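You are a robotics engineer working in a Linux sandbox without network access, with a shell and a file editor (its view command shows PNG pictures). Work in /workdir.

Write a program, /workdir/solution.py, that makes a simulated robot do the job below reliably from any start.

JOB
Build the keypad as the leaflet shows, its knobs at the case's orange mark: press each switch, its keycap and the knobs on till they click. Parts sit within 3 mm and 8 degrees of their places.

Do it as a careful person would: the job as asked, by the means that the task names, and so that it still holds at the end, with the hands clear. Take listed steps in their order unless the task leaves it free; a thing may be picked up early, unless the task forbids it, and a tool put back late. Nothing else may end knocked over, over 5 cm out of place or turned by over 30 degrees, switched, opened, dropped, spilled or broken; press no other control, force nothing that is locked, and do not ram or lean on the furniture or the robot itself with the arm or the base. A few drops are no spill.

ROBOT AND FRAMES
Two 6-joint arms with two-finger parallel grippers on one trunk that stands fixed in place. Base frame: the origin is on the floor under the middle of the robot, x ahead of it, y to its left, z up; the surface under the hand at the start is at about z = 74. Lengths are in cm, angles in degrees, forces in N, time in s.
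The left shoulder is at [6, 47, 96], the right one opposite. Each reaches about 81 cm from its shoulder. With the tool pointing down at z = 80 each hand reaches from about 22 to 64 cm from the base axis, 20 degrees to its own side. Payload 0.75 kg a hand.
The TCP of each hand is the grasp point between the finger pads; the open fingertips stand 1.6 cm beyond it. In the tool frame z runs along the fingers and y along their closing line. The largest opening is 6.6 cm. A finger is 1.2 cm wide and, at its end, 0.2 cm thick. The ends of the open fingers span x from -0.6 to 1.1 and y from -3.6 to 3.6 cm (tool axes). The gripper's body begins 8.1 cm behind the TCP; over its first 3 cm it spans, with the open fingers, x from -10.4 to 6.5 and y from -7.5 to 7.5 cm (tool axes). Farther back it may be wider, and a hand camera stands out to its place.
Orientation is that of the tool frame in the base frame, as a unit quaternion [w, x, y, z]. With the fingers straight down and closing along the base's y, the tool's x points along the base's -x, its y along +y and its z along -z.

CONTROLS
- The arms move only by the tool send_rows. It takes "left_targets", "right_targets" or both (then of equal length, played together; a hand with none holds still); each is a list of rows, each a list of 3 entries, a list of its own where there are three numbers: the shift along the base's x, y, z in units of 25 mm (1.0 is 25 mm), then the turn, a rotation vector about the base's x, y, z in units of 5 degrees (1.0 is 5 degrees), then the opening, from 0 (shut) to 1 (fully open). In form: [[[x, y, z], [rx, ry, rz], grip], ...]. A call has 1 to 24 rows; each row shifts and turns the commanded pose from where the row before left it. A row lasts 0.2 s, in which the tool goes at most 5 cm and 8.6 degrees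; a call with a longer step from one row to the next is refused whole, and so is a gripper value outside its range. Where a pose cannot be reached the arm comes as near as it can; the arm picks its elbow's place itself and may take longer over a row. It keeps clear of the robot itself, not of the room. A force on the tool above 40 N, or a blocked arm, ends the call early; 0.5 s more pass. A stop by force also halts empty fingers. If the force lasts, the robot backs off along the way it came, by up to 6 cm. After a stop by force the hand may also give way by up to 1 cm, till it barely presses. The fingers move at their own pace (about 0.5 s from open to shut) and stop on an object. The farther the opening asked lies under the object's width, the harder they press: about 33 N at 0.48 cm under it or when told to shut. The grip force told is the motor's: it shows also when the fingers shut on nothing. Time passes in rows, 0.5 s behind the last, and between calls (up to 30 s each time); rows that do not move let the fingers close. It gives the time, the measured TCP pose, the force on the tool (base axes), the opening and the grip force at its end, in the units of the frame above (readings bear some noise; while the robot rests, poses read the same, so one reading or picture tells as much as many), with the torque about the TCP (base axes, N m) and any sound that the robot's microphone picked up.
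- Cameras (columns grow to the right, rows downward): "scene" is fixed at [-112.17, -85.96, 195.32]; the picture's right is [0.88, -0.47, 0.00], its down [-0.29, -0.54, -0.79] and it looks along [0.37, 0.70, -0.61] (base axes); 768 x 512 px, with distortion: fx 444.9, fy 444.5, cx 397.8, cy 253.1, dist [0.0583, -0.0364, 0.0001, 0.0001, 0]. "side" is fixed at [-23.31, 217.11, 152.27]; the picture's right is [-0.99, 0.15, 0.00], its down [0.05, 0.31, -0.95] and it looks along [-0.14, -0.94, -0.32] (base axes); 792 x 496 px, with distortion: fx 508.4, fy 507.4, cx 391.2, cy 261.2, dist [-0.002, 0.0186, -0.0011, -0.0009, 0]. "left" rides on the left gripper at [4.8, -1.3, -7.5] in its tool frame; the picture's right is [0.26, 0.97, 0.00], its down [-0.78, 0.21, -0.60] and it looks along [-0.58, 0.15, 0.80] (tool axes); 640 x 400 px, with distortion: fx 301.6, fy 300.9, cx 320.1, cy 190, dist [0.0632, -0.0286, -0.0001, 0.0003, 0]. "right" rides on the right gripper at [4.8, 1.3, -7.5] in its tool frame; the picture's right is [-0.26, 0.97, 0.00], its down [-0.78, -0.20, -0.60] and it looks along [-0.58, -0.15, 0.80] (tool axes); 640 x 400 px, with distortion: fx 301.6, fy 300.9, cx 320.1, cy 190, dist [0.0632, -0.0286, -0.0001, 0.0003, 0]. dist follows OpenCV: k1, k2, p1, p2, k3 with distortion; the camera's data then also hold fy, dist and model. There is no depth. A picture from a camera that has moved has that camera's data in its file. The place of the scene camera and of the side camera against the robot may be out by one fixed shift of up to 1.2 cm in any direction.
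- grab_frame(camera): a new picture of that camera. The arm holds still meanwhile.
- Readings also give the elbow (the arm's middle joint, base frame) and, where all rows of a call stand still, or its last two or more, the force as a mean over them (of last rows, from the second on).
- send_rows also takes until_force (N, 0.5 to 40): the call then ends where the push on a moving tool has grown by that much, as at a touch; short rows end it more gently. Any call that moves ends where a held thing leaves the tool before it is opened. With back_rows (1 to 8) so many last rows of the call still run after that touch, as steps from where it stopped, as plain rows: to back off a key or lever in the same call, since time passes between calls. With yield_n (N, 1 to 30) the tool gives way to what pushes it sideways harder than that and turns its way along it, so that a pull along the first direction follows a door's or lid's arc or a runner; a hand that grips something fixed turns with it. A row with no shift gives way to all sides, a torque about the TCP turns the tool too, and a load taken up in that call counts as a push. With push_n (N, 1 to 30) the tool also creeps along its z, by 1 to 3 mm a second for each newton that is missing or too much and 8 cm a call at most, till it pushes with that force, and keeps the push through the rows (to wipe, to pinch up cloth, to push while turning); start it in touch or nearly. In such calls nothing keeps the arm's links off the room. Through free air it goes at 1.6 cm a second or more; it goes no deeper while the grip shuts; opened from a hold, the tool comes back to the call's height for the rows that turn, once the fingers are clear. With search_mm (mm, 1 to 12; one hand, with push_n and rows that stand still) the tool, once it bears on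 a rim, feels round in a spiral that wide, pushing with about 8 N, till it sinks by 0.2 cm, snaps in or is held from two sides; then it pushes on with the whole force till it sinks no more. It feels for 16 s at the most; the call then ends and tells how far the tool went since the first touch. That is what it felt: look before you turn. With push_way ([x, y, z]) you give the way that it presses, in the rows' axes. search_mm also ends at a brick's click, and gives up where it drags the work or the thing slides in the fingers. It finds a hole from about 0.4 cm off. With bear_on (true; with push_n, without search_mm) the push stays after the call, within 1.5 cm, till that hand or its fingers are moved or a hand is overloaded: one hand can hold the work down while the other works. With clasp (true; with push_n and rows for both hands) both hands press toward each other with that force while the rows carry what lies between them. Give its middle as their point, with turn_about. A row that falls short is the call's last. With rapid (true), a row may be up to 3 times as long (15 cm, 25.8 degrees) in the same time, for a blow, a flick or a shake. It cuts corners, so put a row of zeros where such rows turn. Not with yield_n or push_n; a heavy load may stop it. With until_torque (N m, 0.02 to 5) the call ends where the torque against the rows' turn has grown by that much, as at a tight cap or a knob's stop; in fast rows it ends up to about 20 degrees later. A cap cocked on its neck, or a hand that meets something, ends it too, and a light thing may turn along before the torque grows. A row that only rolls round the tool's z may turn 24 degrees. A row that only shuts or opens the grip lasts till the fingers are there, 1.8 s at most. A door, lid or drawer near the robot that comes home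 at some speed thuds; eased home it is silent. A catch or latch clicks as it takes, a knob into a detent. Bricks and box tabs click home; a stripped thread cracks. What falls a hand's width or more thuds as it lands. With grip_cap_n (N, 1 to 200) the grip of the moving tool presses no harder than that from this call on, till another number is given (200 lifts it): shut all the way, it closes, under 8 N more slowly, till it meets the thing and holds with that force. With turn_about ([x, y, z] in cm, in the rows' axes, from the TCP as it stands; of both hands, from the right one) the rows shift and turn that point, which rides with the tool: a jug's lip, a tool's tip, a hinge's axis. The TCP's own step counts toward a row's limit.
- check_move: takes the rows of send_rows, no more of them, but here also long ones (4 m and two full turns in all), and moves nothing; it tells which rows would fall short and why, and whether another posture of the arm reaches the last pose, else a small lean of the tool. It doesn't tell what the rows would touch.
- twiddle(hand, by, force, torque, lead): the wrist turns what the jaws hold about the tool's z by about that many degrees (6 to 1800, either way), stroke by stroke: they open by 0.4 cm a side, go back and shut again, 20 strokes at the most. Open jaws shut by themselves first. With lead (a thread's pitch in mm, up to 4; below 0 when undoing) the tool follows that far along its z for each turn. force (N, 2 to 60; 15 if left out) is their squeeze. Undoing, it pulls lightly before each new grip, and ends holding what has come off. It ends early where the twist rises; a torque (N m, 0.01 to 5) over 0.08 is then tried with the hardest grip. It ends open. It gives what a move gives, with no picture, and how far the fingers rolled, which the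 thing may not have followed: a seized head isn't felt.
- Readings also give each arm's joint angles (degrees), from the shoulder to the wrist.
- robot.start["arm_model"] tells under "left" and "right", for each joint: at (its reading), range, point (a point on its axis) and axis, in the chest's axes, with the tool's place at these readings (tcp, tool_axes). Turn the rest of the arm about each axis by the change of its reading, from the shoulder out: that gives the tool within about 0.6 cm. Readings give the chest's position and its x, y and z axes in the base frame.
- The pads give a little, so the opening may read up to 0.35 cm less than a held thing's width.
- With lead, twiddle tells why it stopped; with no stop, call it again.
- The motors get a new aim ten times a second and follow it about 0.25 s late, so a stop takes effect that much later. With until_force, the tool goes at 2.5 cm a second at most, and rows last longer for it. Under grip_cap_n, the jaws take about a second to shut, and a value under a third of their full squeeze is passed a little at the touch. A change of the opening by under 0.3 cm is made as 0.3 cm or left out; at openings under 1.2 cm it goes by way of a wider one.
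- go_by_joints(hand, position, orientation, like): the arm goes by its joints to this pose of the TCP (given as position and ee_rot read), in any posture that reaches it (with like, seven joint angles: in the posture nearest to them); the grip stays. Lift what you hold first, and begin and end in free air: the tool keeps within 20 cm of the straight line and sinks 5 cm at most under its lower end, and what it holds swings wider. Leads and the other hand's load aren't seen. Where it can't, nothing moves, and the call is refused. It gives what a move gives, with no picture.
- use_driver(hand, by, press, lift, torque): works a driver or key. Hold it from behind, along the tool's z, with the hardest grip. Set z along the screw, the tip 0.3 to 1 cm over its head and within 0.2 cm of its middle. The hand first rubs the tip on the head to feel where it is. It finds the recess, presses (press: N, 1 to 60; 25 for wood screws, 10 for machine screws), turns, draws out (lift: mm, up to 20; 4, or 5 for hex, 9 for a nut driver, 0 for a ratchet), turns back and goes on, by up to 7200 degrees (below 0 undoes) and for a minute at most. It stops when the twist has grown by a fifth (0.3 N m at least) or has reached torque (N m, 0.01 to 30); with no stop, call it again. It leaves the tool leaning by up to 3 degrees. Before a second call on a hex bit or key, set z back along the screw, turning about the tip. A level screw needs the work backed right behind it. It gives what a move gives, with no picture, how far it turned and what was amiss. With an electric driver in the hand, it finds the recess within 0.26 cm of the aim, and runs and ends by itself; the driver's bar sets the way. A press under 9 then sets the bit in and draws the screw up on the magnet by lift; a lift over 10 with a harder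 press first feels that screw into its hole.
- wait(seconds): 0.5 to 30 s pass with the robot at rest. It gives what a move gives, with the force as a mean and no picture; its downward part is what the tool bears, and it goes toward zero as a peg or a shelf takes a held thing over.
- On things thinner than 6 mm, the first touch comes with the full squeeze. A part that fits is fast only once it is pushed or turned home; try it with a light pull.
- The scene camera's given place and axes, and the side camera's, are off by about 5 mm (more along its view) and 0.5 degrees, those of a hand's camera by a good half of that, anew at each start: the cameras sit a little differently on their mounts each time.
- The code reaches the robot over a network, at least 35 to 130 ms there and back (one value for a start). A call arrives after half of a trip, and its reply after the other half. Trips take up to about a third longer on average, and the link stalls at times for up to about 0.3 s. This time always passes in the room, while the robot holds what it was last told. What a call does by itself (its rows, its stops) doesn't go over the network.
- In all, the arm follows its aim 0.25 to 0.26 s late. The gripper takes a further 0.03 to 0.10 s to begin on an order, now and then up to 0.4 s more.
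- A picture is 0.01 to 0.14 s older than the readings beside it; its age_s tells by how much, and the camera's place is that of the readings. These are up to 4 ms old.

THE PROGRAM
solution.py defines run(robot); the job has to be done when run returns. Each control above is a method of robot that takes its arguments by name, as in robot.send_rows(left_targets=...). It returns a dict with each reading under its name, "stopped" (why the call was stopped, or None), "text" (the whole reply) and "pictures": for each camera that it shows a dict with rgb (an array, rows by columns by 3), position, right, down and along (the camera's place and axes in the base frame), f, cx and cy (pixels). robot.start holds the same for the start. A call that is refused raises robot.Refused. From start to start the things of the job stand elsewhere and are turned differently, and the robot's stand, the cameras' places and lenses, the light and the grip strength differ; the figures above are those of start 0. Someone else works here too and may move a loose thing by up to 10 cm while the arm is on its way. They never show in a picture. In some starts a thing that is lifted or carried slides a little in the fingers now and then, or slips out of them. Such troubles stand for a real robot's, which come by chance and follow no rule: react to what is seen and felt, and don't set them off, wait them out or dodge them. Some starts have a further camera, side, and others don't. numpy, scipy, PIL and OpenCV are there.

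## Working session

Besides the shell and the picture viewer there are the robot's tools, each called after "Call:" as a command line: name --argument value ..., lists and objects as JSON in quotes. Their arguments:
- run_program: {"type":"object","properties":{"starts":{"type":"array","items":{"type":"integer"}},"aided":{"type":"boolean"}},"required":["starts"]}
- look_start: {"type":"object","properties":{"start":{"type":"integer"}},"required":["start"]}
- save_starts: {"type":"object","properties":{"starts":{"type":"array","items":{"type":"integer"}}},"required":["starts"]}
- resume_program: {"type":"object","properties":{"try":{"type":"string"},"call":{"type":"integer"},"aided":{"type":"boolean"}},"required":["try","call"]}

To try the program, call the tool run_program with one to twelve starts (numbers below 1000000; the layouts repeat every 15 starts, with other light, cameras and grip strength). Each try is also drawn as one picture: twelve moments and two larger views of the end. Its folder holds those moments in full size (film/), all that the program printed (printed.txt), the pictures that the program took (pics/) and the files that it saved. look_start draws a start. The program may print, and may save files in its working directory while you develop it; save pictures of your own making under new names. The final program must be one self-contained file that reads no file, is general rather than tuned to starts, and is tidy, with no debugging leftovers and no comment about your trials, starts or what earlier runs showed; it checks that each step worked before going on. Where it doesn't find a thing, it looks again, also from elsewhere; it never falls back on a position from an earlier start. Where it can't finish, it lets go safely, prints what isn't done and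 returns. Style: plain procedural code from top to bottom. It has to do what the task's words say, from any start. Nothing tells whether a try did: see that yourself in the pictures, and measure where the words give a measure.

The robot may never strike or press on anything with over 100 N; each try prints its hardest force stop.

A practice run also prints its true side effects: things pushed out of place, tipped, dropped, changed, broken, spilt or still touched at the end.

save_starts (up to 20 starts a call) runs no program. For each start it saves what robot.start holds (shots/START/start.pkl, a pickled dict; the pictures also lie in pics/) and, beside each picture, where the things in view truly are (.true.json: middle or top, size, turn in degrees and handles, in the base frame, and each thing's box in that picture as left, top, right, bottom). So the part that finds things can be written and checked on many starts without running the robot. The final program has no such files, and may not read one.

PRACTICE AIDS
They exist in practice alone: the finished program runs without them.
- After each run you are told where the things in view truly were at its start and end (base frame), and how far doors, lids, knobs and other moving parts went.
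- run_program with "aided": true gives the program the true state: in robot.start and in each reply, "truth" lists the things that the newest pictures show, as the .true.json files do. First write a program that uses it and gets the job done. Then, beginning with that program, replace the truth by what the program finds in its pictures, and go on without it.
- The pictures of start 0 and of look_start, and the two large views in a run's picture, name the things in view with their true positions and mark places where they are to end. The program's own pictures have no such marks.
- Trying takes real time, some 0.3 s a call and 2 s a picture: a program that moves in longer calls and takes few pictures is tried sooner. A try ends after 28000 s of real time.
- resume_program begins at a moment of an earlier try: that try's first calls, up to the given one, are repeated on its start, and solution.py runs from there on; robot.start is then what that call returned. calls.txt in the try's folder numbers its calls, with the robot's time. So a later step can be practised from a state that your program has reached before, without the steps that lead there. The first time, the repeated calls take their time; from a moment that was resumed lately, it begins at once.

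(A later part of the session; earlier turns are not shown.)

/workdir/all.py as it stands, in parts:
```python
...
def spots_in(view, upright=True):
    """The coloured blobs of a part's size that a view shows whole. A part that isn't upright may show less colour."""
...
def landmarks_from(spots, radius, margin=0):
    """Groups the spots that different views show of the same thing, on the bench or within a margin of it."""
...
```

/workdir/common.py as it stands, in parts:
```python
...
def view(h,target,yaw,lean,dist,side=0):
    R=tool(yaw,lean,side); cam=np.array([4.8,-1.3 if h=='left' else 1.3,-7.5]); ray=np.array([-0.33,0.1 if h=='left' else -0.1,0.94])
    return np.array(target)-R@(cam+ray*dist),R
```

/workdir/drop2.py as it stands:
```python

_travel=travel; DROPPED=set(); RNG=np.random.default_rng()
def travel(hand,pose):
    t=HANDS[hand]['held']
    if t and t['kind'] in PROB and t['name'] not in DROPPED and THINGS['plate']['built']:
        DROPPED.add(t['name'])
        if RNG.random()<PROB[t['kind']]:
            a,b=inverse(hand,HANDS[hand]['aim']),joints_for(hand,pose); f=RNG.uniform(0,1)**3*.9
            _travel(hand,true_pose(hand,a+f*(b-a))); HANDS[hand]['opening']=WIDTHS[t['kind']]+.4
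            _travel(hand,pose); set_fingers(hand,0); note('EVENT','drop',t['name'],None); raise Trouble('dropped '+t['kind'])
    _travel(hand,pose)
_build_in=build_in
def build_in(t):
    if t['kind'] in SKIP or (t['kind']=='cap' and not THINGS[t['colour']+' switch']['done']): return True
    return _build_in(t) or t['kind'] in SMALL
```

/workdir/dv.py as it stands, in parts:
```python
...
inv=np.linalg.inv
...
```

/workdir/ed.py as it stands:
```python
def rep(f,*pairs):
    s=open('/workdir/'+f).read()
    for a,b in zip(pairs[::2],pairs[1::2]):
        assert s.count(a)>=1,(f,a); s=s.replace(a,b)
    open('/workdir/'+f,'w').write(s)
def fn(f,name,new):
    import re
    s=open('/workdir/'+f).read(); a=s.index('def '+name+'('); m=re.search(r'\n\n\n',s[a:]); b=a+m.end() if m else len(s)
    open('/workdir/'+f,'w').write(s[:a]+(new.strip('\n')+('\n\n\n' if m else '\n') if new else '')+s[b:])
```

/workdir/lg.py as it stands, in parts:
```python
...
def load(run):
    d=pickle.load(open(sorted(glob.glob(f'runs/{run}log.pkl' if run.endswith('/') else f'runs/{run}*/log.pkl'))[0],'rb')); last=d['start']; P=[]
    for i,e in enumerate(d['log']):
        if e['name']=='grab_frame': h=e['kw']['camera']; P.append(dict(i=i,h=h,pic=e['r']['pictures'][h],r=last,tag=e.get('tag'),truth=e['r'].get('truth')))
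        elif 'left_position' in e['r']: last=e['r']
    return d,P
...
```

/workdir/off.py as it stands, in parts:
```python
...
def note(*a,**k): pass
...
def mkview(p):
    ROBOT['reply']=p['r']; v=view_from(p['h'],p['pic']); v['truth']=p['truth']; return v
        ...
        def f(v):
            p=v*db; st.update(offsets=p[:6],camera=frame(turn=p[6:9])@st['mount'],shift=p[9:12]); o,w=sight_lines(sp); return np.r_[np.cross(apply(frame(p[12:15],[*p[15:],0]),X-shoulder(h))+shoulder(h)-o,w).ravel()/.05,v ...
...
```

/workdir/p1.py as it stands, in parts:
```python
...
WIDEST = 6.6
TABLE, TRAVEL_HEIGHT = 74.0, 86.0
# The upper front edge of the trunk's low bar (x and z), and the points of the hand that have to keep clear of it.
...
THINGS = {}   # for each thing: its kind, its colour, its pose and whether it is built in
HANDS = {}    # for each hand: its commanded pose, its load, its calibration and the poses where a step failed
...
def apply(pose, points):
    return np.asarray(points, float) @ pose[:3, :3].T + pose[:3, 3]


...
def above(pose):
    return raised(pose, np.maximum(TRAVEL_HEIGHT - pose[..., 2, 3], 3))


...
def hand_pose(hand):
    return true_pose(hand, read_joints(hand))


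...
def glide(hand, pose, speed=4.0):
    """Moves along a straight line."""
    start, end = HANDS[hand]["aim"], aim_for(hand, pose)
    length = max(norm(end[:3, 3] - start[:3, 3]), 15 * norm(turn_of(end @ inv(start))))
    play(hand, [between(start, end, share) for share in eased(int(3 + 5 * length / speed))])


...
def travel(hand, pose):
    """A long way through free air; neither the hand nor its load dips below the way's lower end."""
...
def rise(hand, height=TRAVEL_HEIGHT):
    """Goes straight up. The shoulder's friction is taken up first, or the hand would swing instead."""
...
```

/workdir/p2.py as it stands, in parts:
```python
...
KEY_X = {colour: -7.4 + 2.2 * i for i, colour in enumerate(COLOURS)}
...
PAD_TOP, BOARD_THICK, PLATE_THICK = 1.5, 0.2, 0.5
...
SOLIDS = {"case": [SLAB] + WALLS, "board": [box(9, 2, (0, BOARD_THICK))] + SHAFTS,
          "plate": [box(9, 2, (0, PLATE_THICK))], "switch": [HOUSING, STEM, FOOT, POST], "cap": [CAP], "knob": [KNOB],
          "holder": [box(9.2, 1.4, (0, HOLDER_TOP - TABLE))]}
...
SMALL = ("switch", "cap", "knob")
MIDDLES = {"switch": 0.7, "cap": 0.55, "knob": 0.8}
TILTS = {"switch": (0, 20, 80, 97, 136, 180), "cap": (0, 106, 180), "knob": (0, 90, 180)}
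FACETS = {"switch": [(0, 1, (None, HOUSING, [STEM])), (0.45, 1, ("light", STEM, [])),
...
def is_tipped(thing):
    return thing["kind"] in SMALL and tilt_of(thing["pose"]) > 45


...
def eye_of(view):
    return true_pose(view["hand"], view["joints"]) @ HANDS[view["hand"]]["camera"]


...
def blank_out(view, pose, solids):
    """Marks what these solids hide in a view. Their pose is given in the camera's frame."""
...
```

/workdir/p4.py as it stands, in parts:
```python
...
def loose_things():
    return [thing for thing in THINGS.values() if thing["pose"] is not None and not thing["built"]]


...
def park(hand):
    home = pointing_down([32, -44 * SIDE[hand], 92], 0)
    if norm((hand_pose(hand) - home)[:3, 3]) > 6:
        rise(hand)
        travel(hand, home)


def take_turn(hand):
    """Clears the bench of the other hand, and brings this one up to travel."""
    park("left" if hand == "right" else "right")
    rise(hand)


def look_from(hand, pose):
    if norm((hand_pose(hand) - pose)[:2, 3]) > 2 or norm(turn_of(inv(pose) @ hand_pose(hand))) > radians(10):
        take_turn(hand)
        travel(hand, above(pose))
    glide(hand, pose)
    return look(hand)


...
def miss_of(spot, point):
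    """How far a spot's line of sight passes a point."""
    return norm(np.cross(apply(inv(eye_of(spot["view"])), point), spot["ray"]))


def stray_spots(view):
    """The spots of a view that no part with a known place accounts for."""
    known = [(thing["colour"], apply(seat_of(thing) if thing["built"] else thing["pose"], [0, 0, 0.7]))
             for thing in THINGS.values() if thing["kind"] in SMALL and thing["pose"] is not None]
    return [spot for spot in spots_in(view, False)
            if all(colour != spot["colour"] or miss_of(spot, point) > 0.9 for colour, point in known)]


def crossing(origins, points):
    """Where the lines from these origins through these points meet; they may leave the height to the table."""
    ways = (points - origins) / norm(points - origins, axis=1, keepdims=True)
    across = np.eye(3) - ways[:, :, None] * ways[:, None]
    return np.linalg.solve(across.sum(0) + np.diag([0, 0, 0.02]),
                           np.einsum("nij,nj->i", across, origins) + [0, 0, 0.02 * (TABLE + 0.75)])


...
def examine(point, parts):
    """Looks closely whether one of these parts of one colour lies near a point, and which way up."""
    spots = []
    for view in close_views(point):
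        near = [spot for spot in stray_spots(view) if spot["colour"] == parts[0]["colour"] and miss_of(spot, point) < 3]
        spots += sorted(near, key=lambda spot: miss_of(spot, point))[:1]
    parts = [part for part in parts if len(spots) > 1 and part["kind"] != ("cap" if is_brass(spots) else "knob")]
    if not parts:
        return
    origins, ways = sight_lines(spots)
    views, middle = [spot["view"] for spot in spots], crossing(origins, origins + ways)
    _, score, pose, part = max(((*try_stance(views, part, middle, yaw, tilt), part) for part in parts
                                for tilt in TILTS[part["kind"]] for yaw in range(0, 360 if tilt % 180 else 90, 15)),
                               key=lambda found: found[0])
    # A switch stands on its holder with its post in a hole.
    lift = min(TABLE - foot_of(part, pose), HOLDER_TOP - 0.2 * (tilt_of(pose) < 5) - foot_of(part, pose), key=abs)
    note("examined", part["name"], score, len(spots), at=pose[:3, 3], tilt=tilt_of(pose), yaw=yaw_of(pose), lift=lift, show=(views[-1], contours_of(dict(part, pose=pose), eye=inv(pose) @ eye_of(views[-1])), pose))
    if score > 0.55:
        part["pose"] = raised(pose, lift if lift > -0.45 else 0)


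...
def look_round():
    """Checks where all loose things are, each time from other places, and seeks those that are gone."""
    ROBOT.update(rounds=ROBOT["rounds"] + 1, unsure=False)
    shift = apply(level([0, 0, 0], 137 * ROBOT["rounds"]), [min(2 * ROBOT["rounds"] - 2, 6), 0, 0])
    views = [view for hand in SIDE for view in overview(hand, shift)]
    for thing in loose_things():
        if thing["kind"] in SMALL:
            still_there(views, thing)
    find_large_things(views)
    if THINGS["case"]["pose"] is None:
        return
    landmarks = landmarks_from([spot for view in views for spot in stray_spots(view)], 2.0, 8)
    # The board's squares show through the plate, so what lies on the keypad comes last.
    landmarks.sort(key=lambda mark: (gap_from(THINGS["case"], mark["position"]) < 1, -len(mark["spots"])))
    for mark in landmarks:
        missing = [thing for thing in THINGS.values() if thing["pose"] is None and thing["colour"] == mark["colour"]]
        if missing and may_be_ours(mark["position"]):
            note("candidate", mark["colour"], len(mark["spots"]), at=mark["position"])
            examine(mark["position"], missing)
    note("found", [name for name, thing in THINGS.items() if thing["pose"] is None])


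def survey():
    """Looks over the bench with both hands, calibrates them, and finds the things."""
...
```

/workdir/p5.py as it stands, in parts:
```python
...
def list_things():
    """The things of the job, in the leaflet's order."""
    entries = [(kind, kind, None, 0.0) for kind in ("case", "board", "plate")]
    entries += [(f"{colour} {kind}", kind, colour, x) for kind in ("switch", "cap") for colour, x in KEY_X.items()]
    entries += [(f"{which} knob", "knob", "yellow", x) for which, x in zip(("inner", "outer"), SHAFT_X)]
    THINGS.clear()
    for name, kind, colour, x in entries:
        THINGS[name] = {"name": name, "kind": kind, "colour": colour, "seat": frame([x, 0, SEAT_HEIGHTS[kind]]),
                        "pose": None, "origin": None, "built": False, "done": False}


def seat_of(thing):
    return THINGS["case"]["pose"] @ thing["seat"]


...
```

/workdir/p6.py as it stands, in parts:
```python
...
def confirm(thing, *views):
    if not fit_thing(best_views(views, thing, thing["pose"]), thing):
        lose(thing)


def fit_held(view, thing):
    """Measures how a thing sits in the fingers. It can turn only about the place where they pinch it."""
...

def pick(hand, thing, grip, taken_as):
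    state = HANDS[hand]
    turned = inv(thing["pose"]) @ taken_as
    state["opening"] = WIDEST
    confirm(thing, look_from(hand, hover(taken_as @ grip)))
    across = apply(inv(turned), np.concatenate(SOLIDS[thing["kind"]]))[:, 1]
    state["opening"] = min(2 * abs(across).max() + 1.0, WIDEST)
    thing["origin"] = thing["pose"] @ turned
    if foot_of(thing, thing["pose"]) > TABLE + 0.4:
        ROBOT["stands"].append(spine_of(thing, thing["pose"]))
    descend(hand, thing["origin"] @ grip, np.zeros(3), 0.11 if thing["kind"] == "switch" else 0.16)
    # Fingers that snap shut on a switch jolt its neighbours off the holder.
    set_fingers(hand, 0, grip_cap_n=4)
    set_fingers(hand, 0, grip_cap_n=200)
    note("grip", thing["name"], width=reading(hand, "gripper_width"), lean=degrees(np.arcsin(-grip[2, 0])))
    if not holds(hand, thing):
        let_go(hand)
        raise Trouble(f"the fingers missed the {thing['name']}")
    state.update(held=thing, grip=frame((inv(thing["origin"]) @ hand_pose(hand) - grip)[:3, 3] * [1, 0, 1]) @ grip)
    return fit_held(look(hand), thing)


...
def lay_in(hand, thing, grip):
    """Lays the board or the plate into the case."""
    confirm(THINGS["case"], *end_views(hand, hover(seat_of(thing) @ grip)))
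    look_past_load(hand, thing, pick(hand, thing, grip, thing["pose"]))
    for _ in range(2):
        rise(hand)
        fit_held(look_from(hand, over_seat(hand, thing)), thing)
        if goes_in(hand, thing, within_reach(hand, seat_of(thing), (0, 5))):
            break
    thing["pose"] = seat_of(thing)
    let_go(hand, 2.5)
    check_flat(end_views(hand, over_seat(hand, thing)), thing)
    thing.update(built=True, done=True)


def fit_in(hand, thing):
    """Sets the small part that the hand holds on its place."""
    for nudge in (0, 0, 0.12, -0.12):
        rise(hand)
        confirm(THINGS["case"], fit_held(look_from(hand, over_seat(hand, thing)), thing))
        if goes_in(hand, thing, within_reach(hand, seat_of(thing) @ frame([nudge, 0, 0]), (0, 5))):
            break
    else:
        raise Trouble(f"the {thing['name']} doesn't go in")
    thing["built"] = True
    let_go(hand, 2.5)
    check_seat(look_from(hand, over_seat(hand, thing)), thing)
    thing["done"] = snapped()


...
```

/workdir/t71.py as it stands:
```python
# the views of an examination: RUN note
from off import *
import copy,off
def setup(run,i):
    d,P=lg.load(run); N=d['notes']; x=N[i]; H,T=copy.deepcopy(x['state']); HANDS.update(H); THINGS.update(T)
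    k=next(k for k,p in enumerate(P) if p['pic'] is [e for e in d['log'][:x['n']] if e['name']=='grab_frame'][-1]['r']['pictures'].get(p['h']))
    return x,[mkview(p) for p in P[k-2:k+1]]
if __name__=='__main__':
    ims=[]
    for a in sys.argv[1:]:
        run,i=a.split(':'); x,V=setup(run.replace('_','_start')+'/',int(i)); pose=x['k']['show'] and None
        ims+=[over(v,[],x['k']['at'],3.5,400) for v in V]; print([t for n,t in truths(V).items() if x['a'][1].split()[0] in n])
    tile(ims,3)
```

```bash
cd /workdir && python t71.py 051_123:72 051_134:188 051_131:184 | cut -c1-170;  python nt.py 051_start123/ 'TROUBLE|aside|examined|grip|fit red sw' 89 130 | cut -c1-150
```

```text
[{'name': 'red key switch', 'centre': [59.3, -18.7, 75.8], 'size': [1.6, 1.6, 1.8], 'yaw': -121.0, 'tilt': 64, 'foot_top_z': [74.7, 76.9]}, {'name': 'red keycap', 'centre
[{'name': 'green key switch', 'centre': [49.1, -16.7, 74.8], 'size': [1.6, 1.6, 1.8], 'yaw': -91.0, 'tilt': 97, 'foot_top_z': [73.9, 75.7]}, {'name': 'green keycap', 'cen
[{'name': 'green key switch', 'centre': [60.3, -31.4, 74.9], 'size': [1.6, 1.6, 1.8], 'yaw': -132.0, 'tilt': 46, 'foot_top_z': [73.8, 76.1]}, {'name': 'green keycap', 'ce
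#102 c447 examined outer knob 0.84 3 at=[46.63 -4.30 74.07] tilt=0.00 yaw=27.67 lift=-0.13
#104 c461 examined red switch 0.56 3 at=[58.29 -19.62 75.58] tilt=80.00 yaw=58.83 lift=-0.01
#106 c461 aside red switch 52.14 right at=[51.00 -20.30 74.84] tilt=95.00 yaw=-90.00
#107 c467 fit red switch True n=80 sup=0.64 moved=[-0.06 -0.09 0.00] yaw=1.25 tilt=0.00
#110 c480 grip red switch width=1.44 lean=-88.00
#115 c516 examined red switch 0.79 3 at=[51.12 -20.60 74.87] tilt=97.00 yaw=-92.33 lift=-0.00
#116 c516 aside red switch 11.40 right at=[50.79 -20.88 74.24] tilt=20.00 yaw=-30.00
#117 c522 fit red switch True n=96 sup=0.96 moved=[-0.02 -0.03 -0.00] yaw=1.60 tilt=0.00
#119 c529 grip red switch width=1.44 lean=64.00
#124 c562 examined red switch 0.87 3 at=[51.12 -20.66 74.23] tilt=20.00 yaw=-30.00 lift=0.01
#126 c567 fit red switch True n=82 sup=1.00 moved=[0.01 -0.02 -0.00] yaw=0.10 tilt=0.00
#129 c580 grip red switch width=1.44 lean=14.00
```

View /workdir/v/a.png

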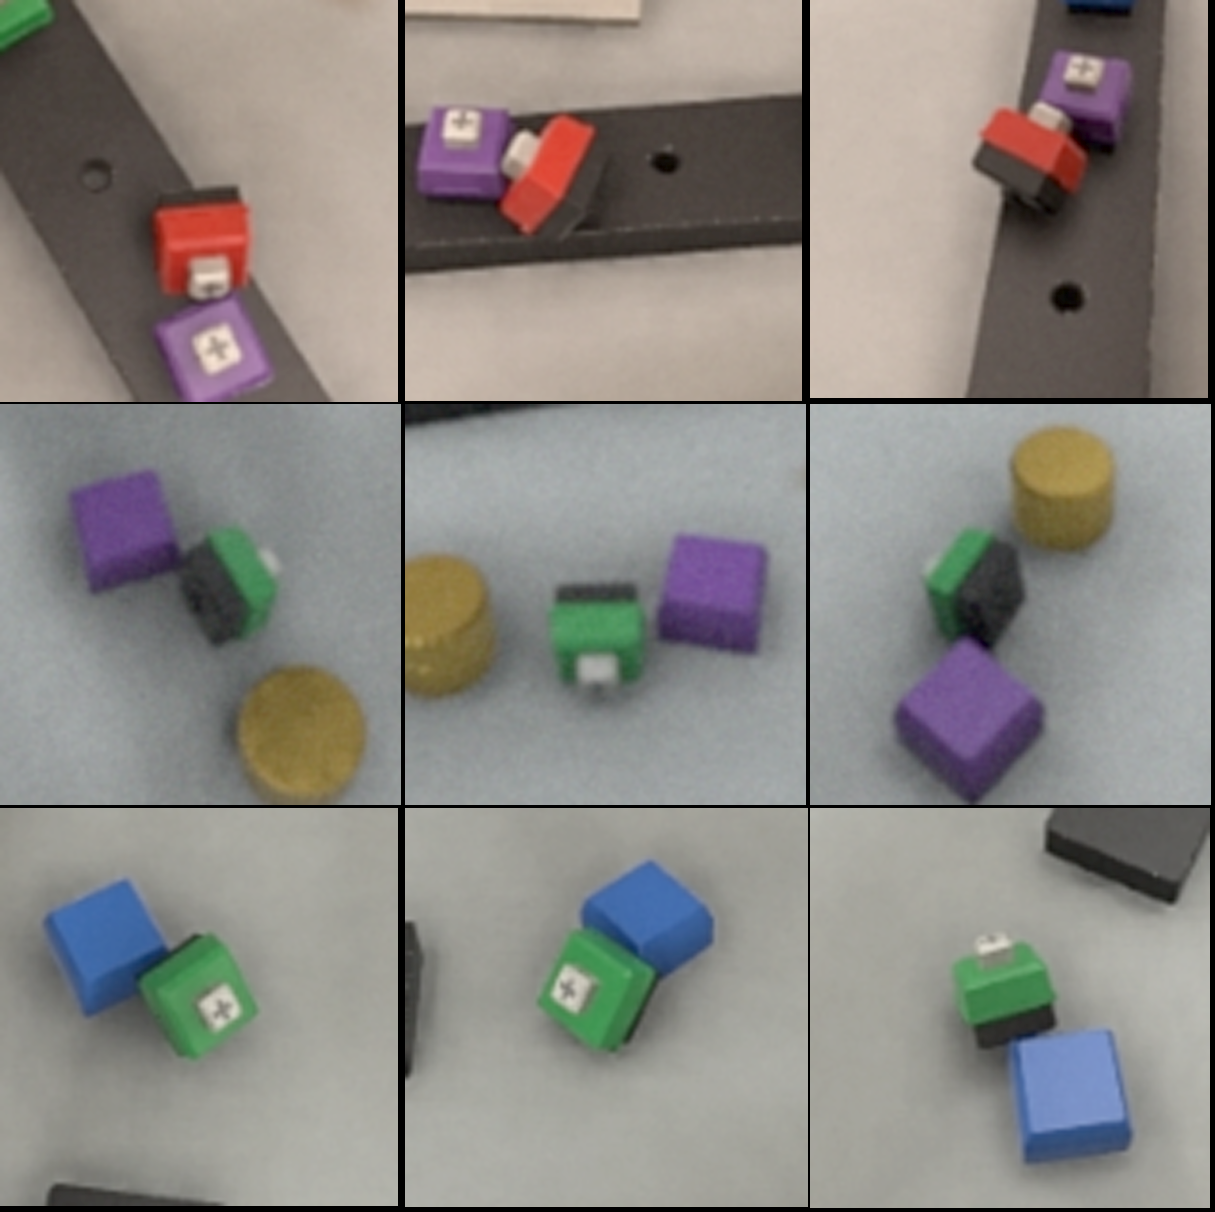

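```bash
cd /workdir && cat > /tmp/e2.py <<'E'
import sys; sys.path.insert(0,'/workdir')
from ed import *
rep('p2.py','"switch": (0, 20, 80, 97, 136, 180)','"switch": (0, 20, 55, 80, 97, 136, 180)')
fn('p4.py','stray_spots','''
def pose_of(thing):
    return seat_of(thing) if thing["built"] else thing["pose"]


def stray_spots(view):
    """The spots that are left in a view once the parts with a known place are blanked out."""
    known = [thing for thing in THINGS.values() if thing["kind"] in SMALL and thing["pose"] is not None]
    painted = dict(view, image=view["image"].copy(), clear=view["clear"].copy())
    for part in known:
        blank_out(view, inv(eye_of(view)) @ pose_of(part), SOLIDS[part["kind"]][:1])
    painted["image"][painted["clear"] > view["clear"]] = 1
    return [dict(spot, view=view) for spot in spots_in(painted, False)
            if all(miss_of(spot, apply(pose_of(part), [0, 0, 0.7])) > 1.1
                   for part in known if part["colour"] == spot["colour"])]


def is_square(point, colour):
    """Whether the board's square of this colour lies at a point. It shows through the plate, too."""
    pose = pose_of(THINGS["board"])
    return pose is not None and norm(point - apply(pose, [KEY_X[colour], 0, BOARD_THICK])) < 0.6
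''')
rep('p4.py','''    views, middle = [spot["view"] for spot in spots], crossing(origins, origins + ways)
''','''    views, middle = [spot["view"] for spot in spots], crossing(origins, origins + ways)
    note("square", d=apply(inv(pose_of(THINGS["board"])), middle) - [KEY_X[parts[0]["colour"]], 0, BOARD_THICK] if THINGS["board"]["pose"] is not None else 0)
    if is_square(middle, parts[0]["colour"]):
        return
''','''    if score > 0.55:
''','''    # A part that leans on another fits less well; that has to do once it wasn't found elsewhere.
    if score > (0.42 if part["sought"] else 0.55):
''','''    note("found", [name for name, thing in THINGS.items() if thing["pose"] is None])


def survey''','''    for thing in THINGS.values():
        thing["sought"] = thing["pose"] is None
    note("found", [name for name, thing in THINGS.items() if thing["pose"] is None])


def survey''','''    # The board's squares show through the plate, so what lies on the keypad comes last.
''','''    # Spots on the keypad are mostly the board's squares, so they come last.
''')
rep('p5.py','"built": False, "done": False}','"sought": False, "built": False, "done": False}')
# the way from a pick
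rep('p1.py','TABLE, TRAVEL_HEIGHT = 74.0, 86.0','TABLE, CLEAR_HEIGHT, TRAVEL_HEIGHT = 74.0, 82.5, 86.0')
fn('p4.py','take_turn','''
def take_turn(hand):
    """Clears the bench of the other hand, and brings this one up to travel. With an upright small part it sets
    off as soon as it is clear, and rises on the way."""
    held = HANDS[hand]["held"]
    park("left" if hand == "right" else "right")
    rise(hand, CLEAR_HEIGHT if held and held["kind"] in SMALL and not is_tipped(held) else TRAVEL_HEIGHT)
''')
rep('p4.py','''        travel(hand, above(pose))
    glide(hand, pose)''','''        travel(hand, above(pose))
    elif hand_pose(hand)[2, 3] < pose[2, 3]:
        rise(hand)
    glide(hand, pose)''')
rep('p6.py','''    pick(hand, thing, grip, taken_as)
    rise(hand)
''','''    pick(hand, thing, grip, taken_as)
''','''        rise(hand)
        confirm(THINGS["case"], fit_held''','''        confirm(THINGS["case"], fit_held''','''        rise(hand)
        fit_held(look_from(hand, over_seat''','''        fit_held(look_from(hand, over_seat''')
E
python /tmp/e2.py; cat > t72.py <<'E'
# replay of all examinations and of the look-rounds' candidates
from off import *
import copy,off
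got=[]; off.note=lambda *a,**k: got.append((a,k)); D=[]
for run in [f[5:] for p in sys.argv[1:] for f in sorted(glob.glob(f'runs/{p}*/'))]:
    d,P=lg.load(run); N=d['notes']; L=d['log']; G=[k for k,e in enumerate(L) if e['name']=='grab_frame']; P=P[-len(G):]; sq=[]; cand=[]
    for i,x in enumerate(N):
        if x['a'][0]=='found' and 'look_round' in L[x['n']-1]['tag']:
            H,T=copy.deepcopy(x['state']); HANDS.update(H); THINGS.update(T)
            ks=[j for j,k in enumerate(G) if k<x['n'] and 'overview' in L[k]['tag']][-14:]
            M=landmarks_from([s for j in ks for s in stray_spots(mkview(P[j]))],2.0,0)
            M=[m for m in M if any(t['colour']==m['colour'] and norm((t['pose'][:3,3]-m['position'])[:2])<2.5 for t in loose_things())]; cand.append(len(M))
        if x['a'][0]!='examined' or (x['a'][2]>.7 and i%4): continue
        H,T=copy.deepcopy(x['state']); HANDS.update(H); THINGS.update(T); k=sum(g<x['n'] for g in G)
        for t in THINGS.values(): t['sought']=False
        V=[mkview(p) for p in P[k-3:k]]; off.close_views=lambda p:V; got.clear()
        examine(np.r_[x['k']['at'][:2],max(74.8,x['k']['at'][2]-.3)],[THINGS[x['a'][1]]])
        if got and norm(got[0][1]['d'])<2: sq.append(got[0][1]['d'].round(2).tolist())
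        if len(got)>1:
            a,k=got[-1]; D.append(a[2]-x['a'][2])
            if abs(a[2]-x['a'][2])>.03 or abs(k['tilt']-x['k']['tilt'])>1 or a[2]<.6: print(' ',i,a[1],round(x['a'][2],2),round(x['k']['tilt']),'->',round(a[2],2),a[3],round(k['tilt']))
        elif not got: print('  none',i,x['a'])
    print(run,'slivers',cand,'squares',sq[:6])
E
time python t72.py 051
```

```text
051_start120/ slivers [0, 0, 0, 0, 0] squares []
051_start122/ slivers [0, 0, 0, 0, 0] squares []
  72 red switch 0.54 80 -> 0.65 3 55
  104 red switch 0.56 80 -> 0.66 3 55
051_start123/ slivers [0, 0, 0, 0, 0, 0] squares [[0.0, 0.01, 0.3]]
051_start126/ slivers [0, 0, 0, 0, 0, 0, 0, 0, 0] squares [[-0.01, -0.02, 0.19], [-0.03, -0.02, 0.23], [0.03, 0.01, 0.15], [-0.01, -0.05, 0.2], [0.0, -0.0, 0.22], [0.0, -0.02, 0.18]]
051_start128/ slivers [0, 0, 0, 0, 0] squares []
051_start129/ slivers [0, 0, 0, 0, 0] squares []
  74 green switch 0.64 20 -> 0.78 3 55
  184 green switch 0.65 20 -> 0.76 3 55
051_start131/ slivers [0, 0, 0, 0, 0, 0] squares []
  188 green switch 0.52 97 -> 0.53 3 97
  206 green switch 0.54 97 -> 0.55 3 97
  232 green switch 0.55 97 -> 0.56 3 97
  330 purple switch 0.47 97 -> 0.53 3 97
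  346 purple switch 0.45 97 -> 0.49 3 97
  386 purple switch 0.46 97 -> 0.53 3 97
  399 purple switch 0.38 97 -> 0.49 3 97
  415 purple switch 0.38 97 -> 0.49 3 97
  447 purple switch 0.44 97 -> 0.48 3 97
051_start134/ slivers [0, 0, 0, 0, 0, 0, 1, 1, 1, 1, 1, 1] squares [[0.04, 0.02, 0.26], [-0.02, 0.01, 0.31], [-0.04, 0.01, 0.12], [-0.04, 0.02, 0.08], [-0.03, -0.01, 0.11], [-0.03, -0.01, 0.12]]
real	1m56.884s
user	1m54.033s
sys	0m2.079s
```

```bash
cd /workdir && sed -i 's/BOARD_THICK\])) < 0.6/BOARD_THICK])) < 0.55/' p4.py && sed -i 's/f=RNG.uniform(0,1)\*\*3\*.9/f=RNG.uniform(0,.9)/' drop2.py && sh mk; cat drop2.py >> solution.py; echo "PROB=dict(switch=.3,cap=.5,knob=.7); SKIP=()" >> solution.py; python -c "import solution"
```

```text
(no output)
```

Call:
run_program --starts '[121,124,127,130,132,133,150,155]' --aided true

```text
start 121: the program ran to its end; ended at 4925 s after 2806 calls; force stops 0; side effects: none; picture: runs/052_start121/film.png
truly, at the start (base frame, cm): keypad case middle [55.5, 2.9, 75.1], turned -140.0 degrees; keypad board middle [56.4, 24.7, 76.7], turned -84.0 degrees; switch plate middle [64.3, 25.5, 76.0], turned -84.0 degrees; red key switch middle [57.1, -30.3, 75.6], turned -102.0 degrees; green key switch middle [56.4, -33.8, 75.6], turned -102.0 degrees; blue key switch middle [58.6, -23.2, 75.6], turned -102.0 degrees; purple key switch middle [57.9, -26.7, 75.6], turned -102.0 degrees; yellow keycap middle [45.5, -19.6, 74.5], turned -68.0 degrees; green keycap middle [52.5, -10.1, 74.5], turned -111.0 degrees; blue keycap middle [36.3, -33.1, 74.5], turned 96.0 degrees; purple keycap middle [42.7, -25.4, 74.5], turned -96.0 degrees; brass knob middle [47.1, -26.3, 74.8], turned 28.0 degrees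; switch holder middle [57.9, -26.7, 74.4], turned -102.0 degrees; plate rest middle [60.4, 25.1, 74.9], turned -84.0 degrees
truly, at the end (base frame, cm): keypad case middle [35.2, -6.4, 75.1], turned -45.0 degrees; keypad board middle [35.2, -6.4, 76.4], turned -45.0 degrees; switch plate middle [35.2, -6.4, 75.9], turned -45.0 degrees; red key switch middle [30.0, -1.2, 76.4], turned 135.0 degrees; yellow key switch middle [31.5, -2.7, 76.4], turned -45.0 degrees; red keycap middle [30.0, -1.2, 77.5], turned 134.0 degrees; yellow keycap middle [31.5, -2.7, 77.5], turned -136.0 degrees; green keycap middle [33.1, -4.3, 77.5], turned -136.0 degrees; gold thumb nut middle [46.0, 65.0, 74.6], turned -90.0 degrees; lithium cell middle [53.8, 62.3, 77.6], turned -90.0 degrees; lithium cell middle [53.8, 67.5, 77.6], turned -90.0 degrees; switch holder middle [57.7, -26.8, 74.4], turned -102.0 degrees; lithium cell middle [59.2, 62.3, 77.6], turned -90.0 degrees; plate rest middle [60.5, 25.1, 74.9], turned -84.0 degrees; cell block middle [56.5, 67.5, 74.8], turned -90.0 degrees; lithium cell middle [59.2, 67.5, 77.6], turned -90.0 degrees
A step failed: stopped in row 14 (left hand): the held thing left the tool; the commanded pose is now the measured one
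A step failed: stopped in row 3 (right hand): the held thing left the tool; the commanded pose is now the measured one
A step failed: stopped in row 4 (left hand): the held thing left the tool; the commanded pose is now the measured one
A step failed: dropped switch
A step failed: dropped switch
A step failed: dropped switch
A step failed: dropped cap
A step failed: dropped cap
A step failed: dropped cap
A step failed: dropped cap
A step failed: dropped knob
A step failed: dropped knob
The keypad is built.
{'stopped in row 14 (left hand): the held ': 1, 'stopped in row 3 (right hand): the held ': 1, 'stopped in row 4 (left hand): the held t': 1, 'dropped switch': 3, 'dropped cap': 4, 'dropped knob': 2} 660

start 124: the program ran to its end; ended at 2379 s after 1488 calls; force stops 0; side effects: none; picture: runs/052_start124/film.png
truly, at the start (base frame, cm): keypad case middle [53.2, 1.1, 75.1], turned -19.0 degrees; keypad board middle [48.3, 23.0, 76.7], turned -123.0 degrees; switch plate middle [55.0, 18.7, 76.0], turned -123.0 degrees; red key switch middle [59.7, -30.2, 75.6], turned -117.0 degrees; yellow key switch middle [64.5, -20.5, 75.6], turned -117.0 degrees; green key switch middle [58.1, -33.4, 75.6], turned -117.0 degrees; blue key switch middle [62.9, -23.8, 75.6], turned -117.0 degrees; purple key switch middle [61.3, -27.0, 75.6], turned -117.0 degrees; red keycap middle [48.5, -16.0, 74.5], turned -86.0 degrees; yellow keycap middle [35.3, -28.2, 74.5], turned 108.0 degrees; green keycap middle [48.0, -9.1, 74.5], turned 176.0 degrees; blue keycap middle [41.8, -38.0, 74.5], turned -159.0 degrees; purple keycap middle [43.2, -31.1, 74.5], turned -116.0 degrees; brass knob middle [48.4, -22.3, 74.8], turned -107.0 degrees;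 brass knob middle [41.7, -26.6, 74.8], turned -143.0 degrees; plate rest middle [51.6, 20.8, 74.9], turned -123.0 degrees
truly, at the end (base frame, cm): keypad case middle [35.7, 2.1, 75.1], turned -29.0 degrees; keypad board middle [35.7, 2.1, 76.4], turned -29.0 degrees; switch plate middle [35.7, 2.1, 75.9], turned -29.0 degrees; red key switch middle [29.3, 5.7, 76.4], turned 61.0 degrees; yellow key switch middle [31.2, 4.6, 76.4], turned -30.0 degrees; green key switch middle [33.1, 3.6, 76.4], turned 61.0 degrees; blue key switch middle [35.0, 2.5, 76.4], turned -31.0 degrees; purple key switch middle [36.9, 1.4, 76.4], turned 150.0 degrees; red keycap middle [29.3, 5.7, 77.5], turned 61.0 degrees; yellow keycap middle [31.2, 4.6, 77.5], turned 150.0 degrees; green keycap middle [33.1, 3.6, 77.5], turned 150.0 degrees; blue keycap middle [35.0, 2.5, 77.5], turned -29.0 degrees; purple keycap middle [36.9, 1.4, 77.5], turned -29.0 degrees; brass knob middle [39.6, -0.1, 77.2], turned -85.0 degrees; brass knob middle [42.2, -1.5, 77.2], turned -44.0 degrees; gold thumb nut middle [46.0, 60.0, 74.6], turned -90.0 degrees
A step failed: dropped cap
A step failed: dropped cap
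A step failed: dropped knob
A step failed: the outer knob isn't where it was
A step failed: dropped knob
The keypad is built.
{'dropped cap': 2, 'dropped knob': 2, "the outer knob isn't where it was": 1} 439

start 127: the program ran to its end; ended at 2086 s after 1250 calls; force stops 0; side effects: none; picture: runs/052_start127/film.png
truly, at the start (base frame, cm): keypad case middle [51.0, 18.0, 75.1], turned 89.0 degrees; keypad board middle [46.5, 42.3, 76.7], turned -97.0 degrees; switch plate middle [54.4, 41.4, 76.0], turned -97.0 degrees; red key switch middle [58.1, -2.1, 75.6], turned -96.0 degrees; yellow key switch middle [59.2, 8.6, 75.6], turned -96.0 degrees; green key switch middle [57.7, -5.7, 75.6], turned -96.0 degrees; blue key switch middle [58.8, 5.0, 75.6], turned -96.0 degrees; purple key switch middle [58.5, 1.4, 75.6], turned -96.0 degrees; red keycap middle [45.1, -2.9, 74.5], turned -95.0 degrees; yellow keycap middle [36.6, -9.8, 74.5], turned -40.0 degrees; green keycap middle [40.6, 4.8, 74.5], turned 72.0 degrees; blue keycap middle [53.4, -15.4, 74.5], turned 144.0 degrees; purple keycap middle [40.9, -6.4, 74.5], turned -128.0 degrees; brass knob middle [31.3, -3.7, 74.8], turned -163.0 degrees; brass knob middle [43.6, -10.5, 74.8], turned 12.0 degrees; switch holder middle [58.5, 1.4, 74.4], turned -96.0 degrees
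truly, at the end (base frame, cm): keypad case middle [29.0, 10.5, 75.1], turned 102.0 degrees; keypad board middle [29.0, 10.5, 76.4], turned 102.0 degrees; switch plate middle [29.0, 10.5, 75.9], turned 102.0 degrees; red key switch middle [30.6, 3.2, 76.4], turned -78.0 degrees; yellow key switch middle [30.1, 5.4, 76.4], turned 13.0 degrees; green key switch middle [29.7, 7.5, 76.4], turned 10.0 degrees; blue key switch middle [29.2, 9.7, 76.4], turned 12.0 degrees; purple key switch middle [28.8, 11.8, 76.4], turned 12.0 degrees; red keycap middle [30.6, 3.2, 77.5], turned -78.0 degrees; yellow keycap middle [30.1, 5.4, 77.5], turned -78.0 degrees; green keycap middle [29.7, 7.5, 77.5], turned -169.0 degrees; blue keycap middle [29.2, 9.7, 77.5], turned -169.0 degrees; purple keycap middle [28.8, 11.8, 77.5], turned 11.0 degrees; brass knob middle [27.5, 17.7, 77.2], turned -172.0 degrees; brass knob middle [28.1, 14.8, 77.2], turned -8.0 degrees; plate rest middle [50.4, 41.9, 74.9], turned -97.0 degrees
A step failed: the left hand can't get down to its place
A step failed: stopped in row 18 (left hand): the held thing left the tool; the commanded pose is now the measured one
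A step failed: dropped knob
A step failed: dropped knob
The keypad is built.
{"the left hand can't get down to its plac": 1, 'stopped in row 18 (left hand): the held ': 1, 'dropped knob': 2} 422

start 130: the program ran to its end; ended at 2185 s after 1291 calls; force stops 0; side effects: none; picture: runs/052_start130/film.png
truly, at the start (base frame, cm): keypad case middle [46.3, 3.5, 75.1], turned 147.0 degrees; keypad board middle [52.1, 31.5, 76.7], turned -104.0 degrees; switch plate middle [59.9, 29.7, 76.0], turned -104.0 degrees; red key switch middle [62.5, -23.9, 75.6], turned -89.0 degrees; yellow key switch middle [62.2, -13.1, 75.6], turned -89.0 degrees; green key switch middle [62.5, -27.5, 75.6], turned -89.0 degrees; blue key switch middle [62.3, -16.7, 75.6], turned -89.0 degrees; purple key switch middle [62.4, -20.3, 75.6], turned -89.0 degrees; red keycap middle [56.6, -14.4, 74.5], turned -65.0 degrees; yellow keycap middle [49.5, -18.8, 74.5], turned -26.0 degrees; green keycap middle [47.2, -12.8, 74.5], turned -138.0 degrees; blue keycap middle [45.5, -31.8, 74.5], turned 161.0 degrees; purple keycap middle [51.1, -24.9, 74.5], turned 70.0 degrees; brass knob middle [56.9, -8.3, 74.8], turned -128.0 degrees; brass knob middle [44.9, -22.1, 74.8], turned 122.0 degrees; plate rest middle [56.0, 30.6, 74.9], turned -104.0 degrees
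truly, at the end (base frame, cm): keypad case middle [34.0, -1.9, 75.1], turned 136.0 degrees; keypad board middle [34.0, -1.9, 76.4], turned 136.0 degrees; switch plate middle [34.0, -1.9, 75.9], turned 136.0 degrees; red key switch middle [39.3, -7.0, 76.4], turned 136.0 degrees; yellow key switch middle [37.7, -5.5, 76.4], turned 46.0 degrees; green key switch middle [36.1, -4.0, 76.4], turned 46.0 degrees; blue key switch middle [34.5, -2.4, 76.4], turned 44.0 degrees; purple key switch middle [33.0, -0.9, 76.4], turned 46.0 degrees; red keycap middle [39.3, -7.0, 77.5], turned -134.0 degrees; yellow keycap middle [37.7, -5.5, 77.5], turned -44.0 degrees; green keycap middle [36.1, -4.0, 77.5], turned -44.0 degrees; blue keycap middle [34.5, -2.4, 77.5], turned 136.0 degrees; purple keycap middle [33.0, -0.9, 77.5], turned -44.0 degrees; brass knob middle [30.8, 1.2, 77.2], turned -22.0 degrees; brass knob middle [28.7, 3.3, 77.2], turned 79.0 degrees; lithium cell middle [53.8, 62.3, 77.6], turned -90.0 degrees
A step failed: the right hand can't get down to its place
A step failed: dropped switch
A step failed: dropped cap
A step failed: dropped cap
A step failed: dropped cap
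A step failed: dropped cap
The keypad is built.
{"the right hand can't get down to its pla": 1, 'dropped switch': 1, 'dropped cap': 4} 424

start 132: the program ran to its end; ended at 2872 s after 1764 calls; force stops 0; side effects: none; picture: runs/052_start132/film.png
truly, at the start (base frame, cm): keypad case middle [43.1, -1.0, 75.1], turned -7.0 degrees; keypad board middle [51.2, 21.1, 76.7], turned -100.0 degrees; switch plate middle [59.0, 19.8, 76.0], turned -100.0 degrees; red key switch middle [62.5, -24.2, 75.6], turned -97.0 degrees; yellow key switch middle [63.9, -13.5, 75.6], turned -97.0 degrees; green key switch middle [62.1, -27.8, 75.6], turned -97.0 degrees; blue key switch middle [63.4, -17.1, 75.6], turned -97.0 degrees; purple key switch middle [63.0, -20.6, 75.6], turned -97.0 degrees; red keycap middle [44.8, -25.1, 74.5], turned 114.0 degrees; yellow keycap middle [55.5, -21.1, 74.5], turned 42.0 degrees; green keycap middle [57.1, -8.1, 74.5], turned -134.0 degrees; blue keycap middle [56.3, -28.2, 74.5], turned 95.0 degrees; purple keycap middle [54.6, -14.2, 74.5], turned 3.0 degrees; brass knob middle [46.5, -18.8, 74.8], turned -127.0 degrees; brass knob middle [39.3, -22.6, 74.8], turned 84.0 degrees; plate rest middle [55.1, 20.4, 74.9], turned -100.0 degrees
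truly, at the end (base frame, cm): keypad case middle [33.2, -0.7, 75.1], turned -10.0 degrees; keypad board middle [33.2, -0.7, 76.4], turned -10.0 degrees; switch plate middle [33.2, -0.7, 75.9], turned -10.0 degrees; red key switch middle [25.9, 0.5, 76.4], turned 170.0 degrees; yellow key switch middle [28.1, 0.2, 76.4], turned 81.0 degrees; green key switch middle [30.2, -0.2, 76.4], turned -10.0 degrees; blue key switch middle [32.4, -0.6, 76.4], turned 80.0 degrees; purple key switch middle [34.6, -0.9, 76.4], turned 79.0 degrees; red keycap middle [25.9, 0.5, 77.5], turned 81.0 degrees; yellow keycap middle [28.1, 0.2, 77.5], turned 170.0 degrees; green keycap middle [30.2, -0.2, 77.5], turned -10.0 degrees; blue keycap middle [32.4, -0.6, 77.5], turned 81.0 degrees; purple keycap middle [34.6, -0.9, 77.5], turned 80.0 degrees; brass knob middle [37.5, -1.4, 77.2], turned -63.0 degrees; brass knob middle [40.5, -2.0, 77.2], turned -119.0 degrees; gold thumb nut middle [46.0, 60.0, 74.6], turned -90.0 degrees
A step failed: the case isn't where it was
A step failed: the red switch doesn't sit in its place
A step failed: dropped switch
A step failed: dropped switch
A step failed: dropped cap
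A step failed: dropped cap
A step failed: dropped cap
A step failed: dropped knob
A step failed: dropped knob
The keypad is built.
{"the case isn't where it was": 1, "the red switch doesn't sit in its place": 1, 'dropped switch': 2, 'dropped cap': 3, 'dropped knob': 2} 466

start 133: the program ran to its end; ended at 2970 s after 1905 calls; force stops 0; side effects: none; picture: runs/052_start133/film.png
truly, at the start (base frame, cm): keypad case middle [48.1, 13.2, 75.1], turned -157.0 degrees; keypad board middle [52.1, 35.1, 76.7], turned -83.0 degrees; switch plate middle [60.1, 36.0, 76.0], turned -83.0 degrees; red key switch middle [63.7, -23.3, 75.6], turned -80.0 degrees; green key switch middle [64.4, -26.9, 75.6], turned -80.0 degrees; purple key switch middle [63.1, -19.8, 75.6], turned -80.0 degrees; red keycap middle [46.5, -14.9, 74.5], turned -161.0 degrees; yellow keycap middle [51.8, -22.6, 74.5], turned 94.0 degrees; green keycap middle [57.1, 1.1, 74.5], turned 81.0 degrees; blue keycap middle [37.4, -26.7, 74.5], turned 109.0 degrees; purple keycap middle [56.5, -21.1, 74.5], turned -105.0 degrees; brass knob middle [40.1, -3.2, 74.8], turned 64.0 degrees; brass knob middle [36.1, -16.6, 74.8], turned 66.0 degrees; switch holder middle [63.1, -19.8, 74.4], turned -80.0 degrees
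truly, at the end (base frame, cm): keypad case middle [31.9, 0.2, 75.1], turned -101.0 degrees; keypad board middle [31.9, 0.2, 76.4], turned -101.0 degrees; switch plate middle [31.9, 0.2, 75.9], turned -101.0 degrees; red key switch middle [33.3, 7.5, 76.4], turned -11.0 degrees; purple key switch middle [31.6, -1.1, 76.6], turned -13.0 degrees; red keycap middle [33.3, 7.5, 77.5], turned 169.0 degrees; yellow keycap middle [32.9, 5.3, 77.5], turned 79.0 degrees; green keycap middle [32.5, 3.2, 77.5], turned -12.0 degrees; blue keycap middle [32.0, 1.0, 77.5], turned 168.0 degrees; brass knob middle [30.5, -7.0, 77.2], turned -152.0 degrees; brass knob middle [31.1, -4.1, 77.2], turned 55.0 degrees; plate rest middle [56.1, 35.5, 74.9], turned -83.0 degrees; gold thumb nut middle [46.0, 70.0, 74.6], turned -90.0 degrees; lithium cell middle [53.8, 67.3, 77.6], turned -90.0 degrees; lithium cell middle [59.2, 67.3, 77.6], turned -90.0 degrees; lithium cell middle [53.8, 72.5, 77.6], turned -90.0 degrees
A step failed: dropped cap
A step failed: dropped cap
A step failed: dropped cap
A step failed: dropped knob
Not built in: purple switch, purple cap
{'dropped cap': 3, 'dropped knob': 1} 452

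start 150: the program ran to its end; ended at 2834 s after 1727 calls; force stops 0; side effects: none; picture: runs/052_start150/film.png
truly, at the start (base frame, cm): keypad case middle [50.3, 6.7, 75.1], turned -123.0 degrees; keypad board middle [42.5, 31.4, 76.7], turned -112.0 degrees; switch plate middle [50.0, 28.4, 76.0], turned -112.0 degrees; red key switch middle [60.4, -20.0, 75.6], turned -95.0 degrees; yellow key switch middle [61.3, -9.3, 75.6], turned -95.0 degrees; green key switch middle [60.1, -23.6, 75.6], turned -95.0 degrees; blue key switch middle [61.0, -12.9, 75.6], turned -95.0 degrees; red keycap middle [47.4, -10.3, 74.5], turned 129.0 degrees; yellow keycap middle [51.5, -11.9, 74.5], turned 167.0 degrees; green keycap middle [53.9, -6.9, 74.5], turned -24.0 degrees; blue keycap middle [54.3, -23.0, 74.5], turned 54.0 degrees; purple keycap middle [45.8, -17.0, 74.5], turned -3.0 degrees; brass knob middle [34.6, -15.3, 74.8], turned -86.0 degrees; brass knob middle [36.2, -21.8, 74.8], turned -85.0 degrees; switch holder middle [60.7, -16.4, 74.4], turned -95.0 degrees; plate rest middle [46.2, 29.9, 74.9], turned -112.0 degrees
truly, at the end (base frame, cm): keypad case middle [33.3, -2.0, 75.1], turned -43.0 degrees; keypad board middle [33.3, -1.9, 76.4], turned -43.0 degrees; switch plate middle [33.3, -1.9, 75.9], turned -43.0 degrees; red key switch middle [27.9, 3.1, 76.4], turned -132.0 degrees; yellow key switch middle [29.5, 1.6, 76.4], turned 48.0 degrees; green key switch middle [31.1, 0.1, 76.4], turned -131.0 degrees; blue key switch middle [32.7, -1.4, 76.4], turned 47.0 degrees; purple key switch middle [34.4, -2.9, 76.4], turned 47.0 degrees; red keycap middle [27.9, 3.1, 77.5], turned -133.0 degrees; yellow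 keycap middle [29.5, 1.6, 77.5], turned -132.0 degrees; green keycap middle [31.1, 0.1, 77.5], turned -132.0 degrees; blue keycap middle [32.7, -1.4, 77.5], turned 137.0 degrees; purple keycap middle [34.4, -2.9, 77.5], turned -42.0 degrees; brass knob middle [38.8, -6.9, 77.2], turned 58.0 degrees; brass knob middle [36.6, -4.9, 77.2], turned -127.0 degrees; plate rest middle [46.2, 29.8, 74.9], turned -112.0 degrees
A step failed: the board doesn't lie flat in the case
A step failed: dropped switch
A step failed: dropped switch
A step failed: dropped switch
A step failed: dropped cap
A step failed: dropped cap
A step failed: dropped knob
The keypad is built.
{"the board doesn't lie flat in the case": 1, 'dropped switch': 3, 'dropped cap': 2, 'dropped knob': 1} 455

start 155: the program ran to its end; ended at 2951 s after 1810 calls; force stops 0; side effects: none; picture: runs/052_start155/film.png
truly, at the start (base frame, cm): keypad case middle [52.5, 3.6, 75.1], turned -15.0 degrees; keypad board middle [50.5, 28.1, 76.7], turned -72.0 degrees; switch plate middle [58.1, 30.5, 76.0], turned -72.0 degrees; red key switch middle [60.0, -24.8, 75.6], turned -102.0 degrees; yellow key switch middle [62.2, -14.3, 75.6], turned -102.0 degrees; green key switch middle [59.2, -28.4, 75.6], turned -102.0 degrees; blue key switch middle [61.4, -17.8, 75.6], turned -102.0 degrees; purple key switch middle [60.7, -21.3, 75.6], turned -102.0 degrees; red keycap middle [44.2, -6.0, 74.5], turned 3.0 degrees; yellow keycap middle [43.1, -21.8, 74.5], turned -59.0 degrees; green keycap middle [61.0, -5.8, 74.5], turned -68.0 degrees; blue keycap middle [49.4, -29.5, 74.5], turned -40.0 degrees; purple keycap middle [51.9, -21.4, 74.5], turned 123.0 degrees; brass knob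 middle [53.7, -15.4, 74.8], turned -92.0 degrees; brass knob middle [39.8, -15.7, 74.8], turned 132.0 degrees; switch holder middle [60.7, -21.3, 74.4], turned -102.0 degrees
truly, at the end (base frame, cm): keypad case middle [38.7, 3.4, 75.1], turned 33.0 degrees; keypad board middle [38.7, 3.4, 76.4], turned 33.0 degrees; switch plate middle [38.7, 3.4, 75.9], turned 33.0 degrees; yellow key switch middle [34.3, 0.6, 76.4], turned -57.0 degrees; green key switch middle [36.2, 1.8, 76.4], turned -58.0 degrees; blue key switch middle [38.0, 3.0, 76.4], turned -57.0 degrees; purple key switch middle [39.9, 4.2, 76.4], turned 34.0 degrees; red keycap middle [32.5, -0.6, 77.5], turned -57.0 degrees; green keycap middle [36.2, 1.8, 77.5], turned 33.0 degrees; blue keycap middle [38.0, 3.0, 77.5], turned -147.0 degrees; purple keycap middle [39.9, 4.2, 77.5], turned -147.0 degrees; brass knob middle [42.4, 5.8, 77.2], turned 178.0 degrees; gold thumb nut middle [46.0, 65.0, 74.6], turned -90.0 degrees; lithium cell middle [53.8, 62.3, 77.6], turned -90.0 degrees; plate rest middle [54.3, 29.3, 74.9], turned -73.0 degrees; lithium cell middle [53.8, 67.5, 77.6], turned -90.0 degrees
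A step failed: dropped switch
A step failed: dropped switch
A step failed: dropped cap
A step failed: dropped cap
A step failed: dropped cap
A step failed: dropped cap
A step failed: stopped in row 12 (right hand): the held thing left the tool; the commanded pose is now the measured one
A step failed: stopped in row 9 (right hand): the held thing left the tool; the commanded pose is now the measured one
The keypad is built.
{'dropped switch': 2, 'dropped cap': 4, 'stopped in row 12 (right hand): the held': 1, 'stopped in row 9 (right hand): the held ': 1} 487
```

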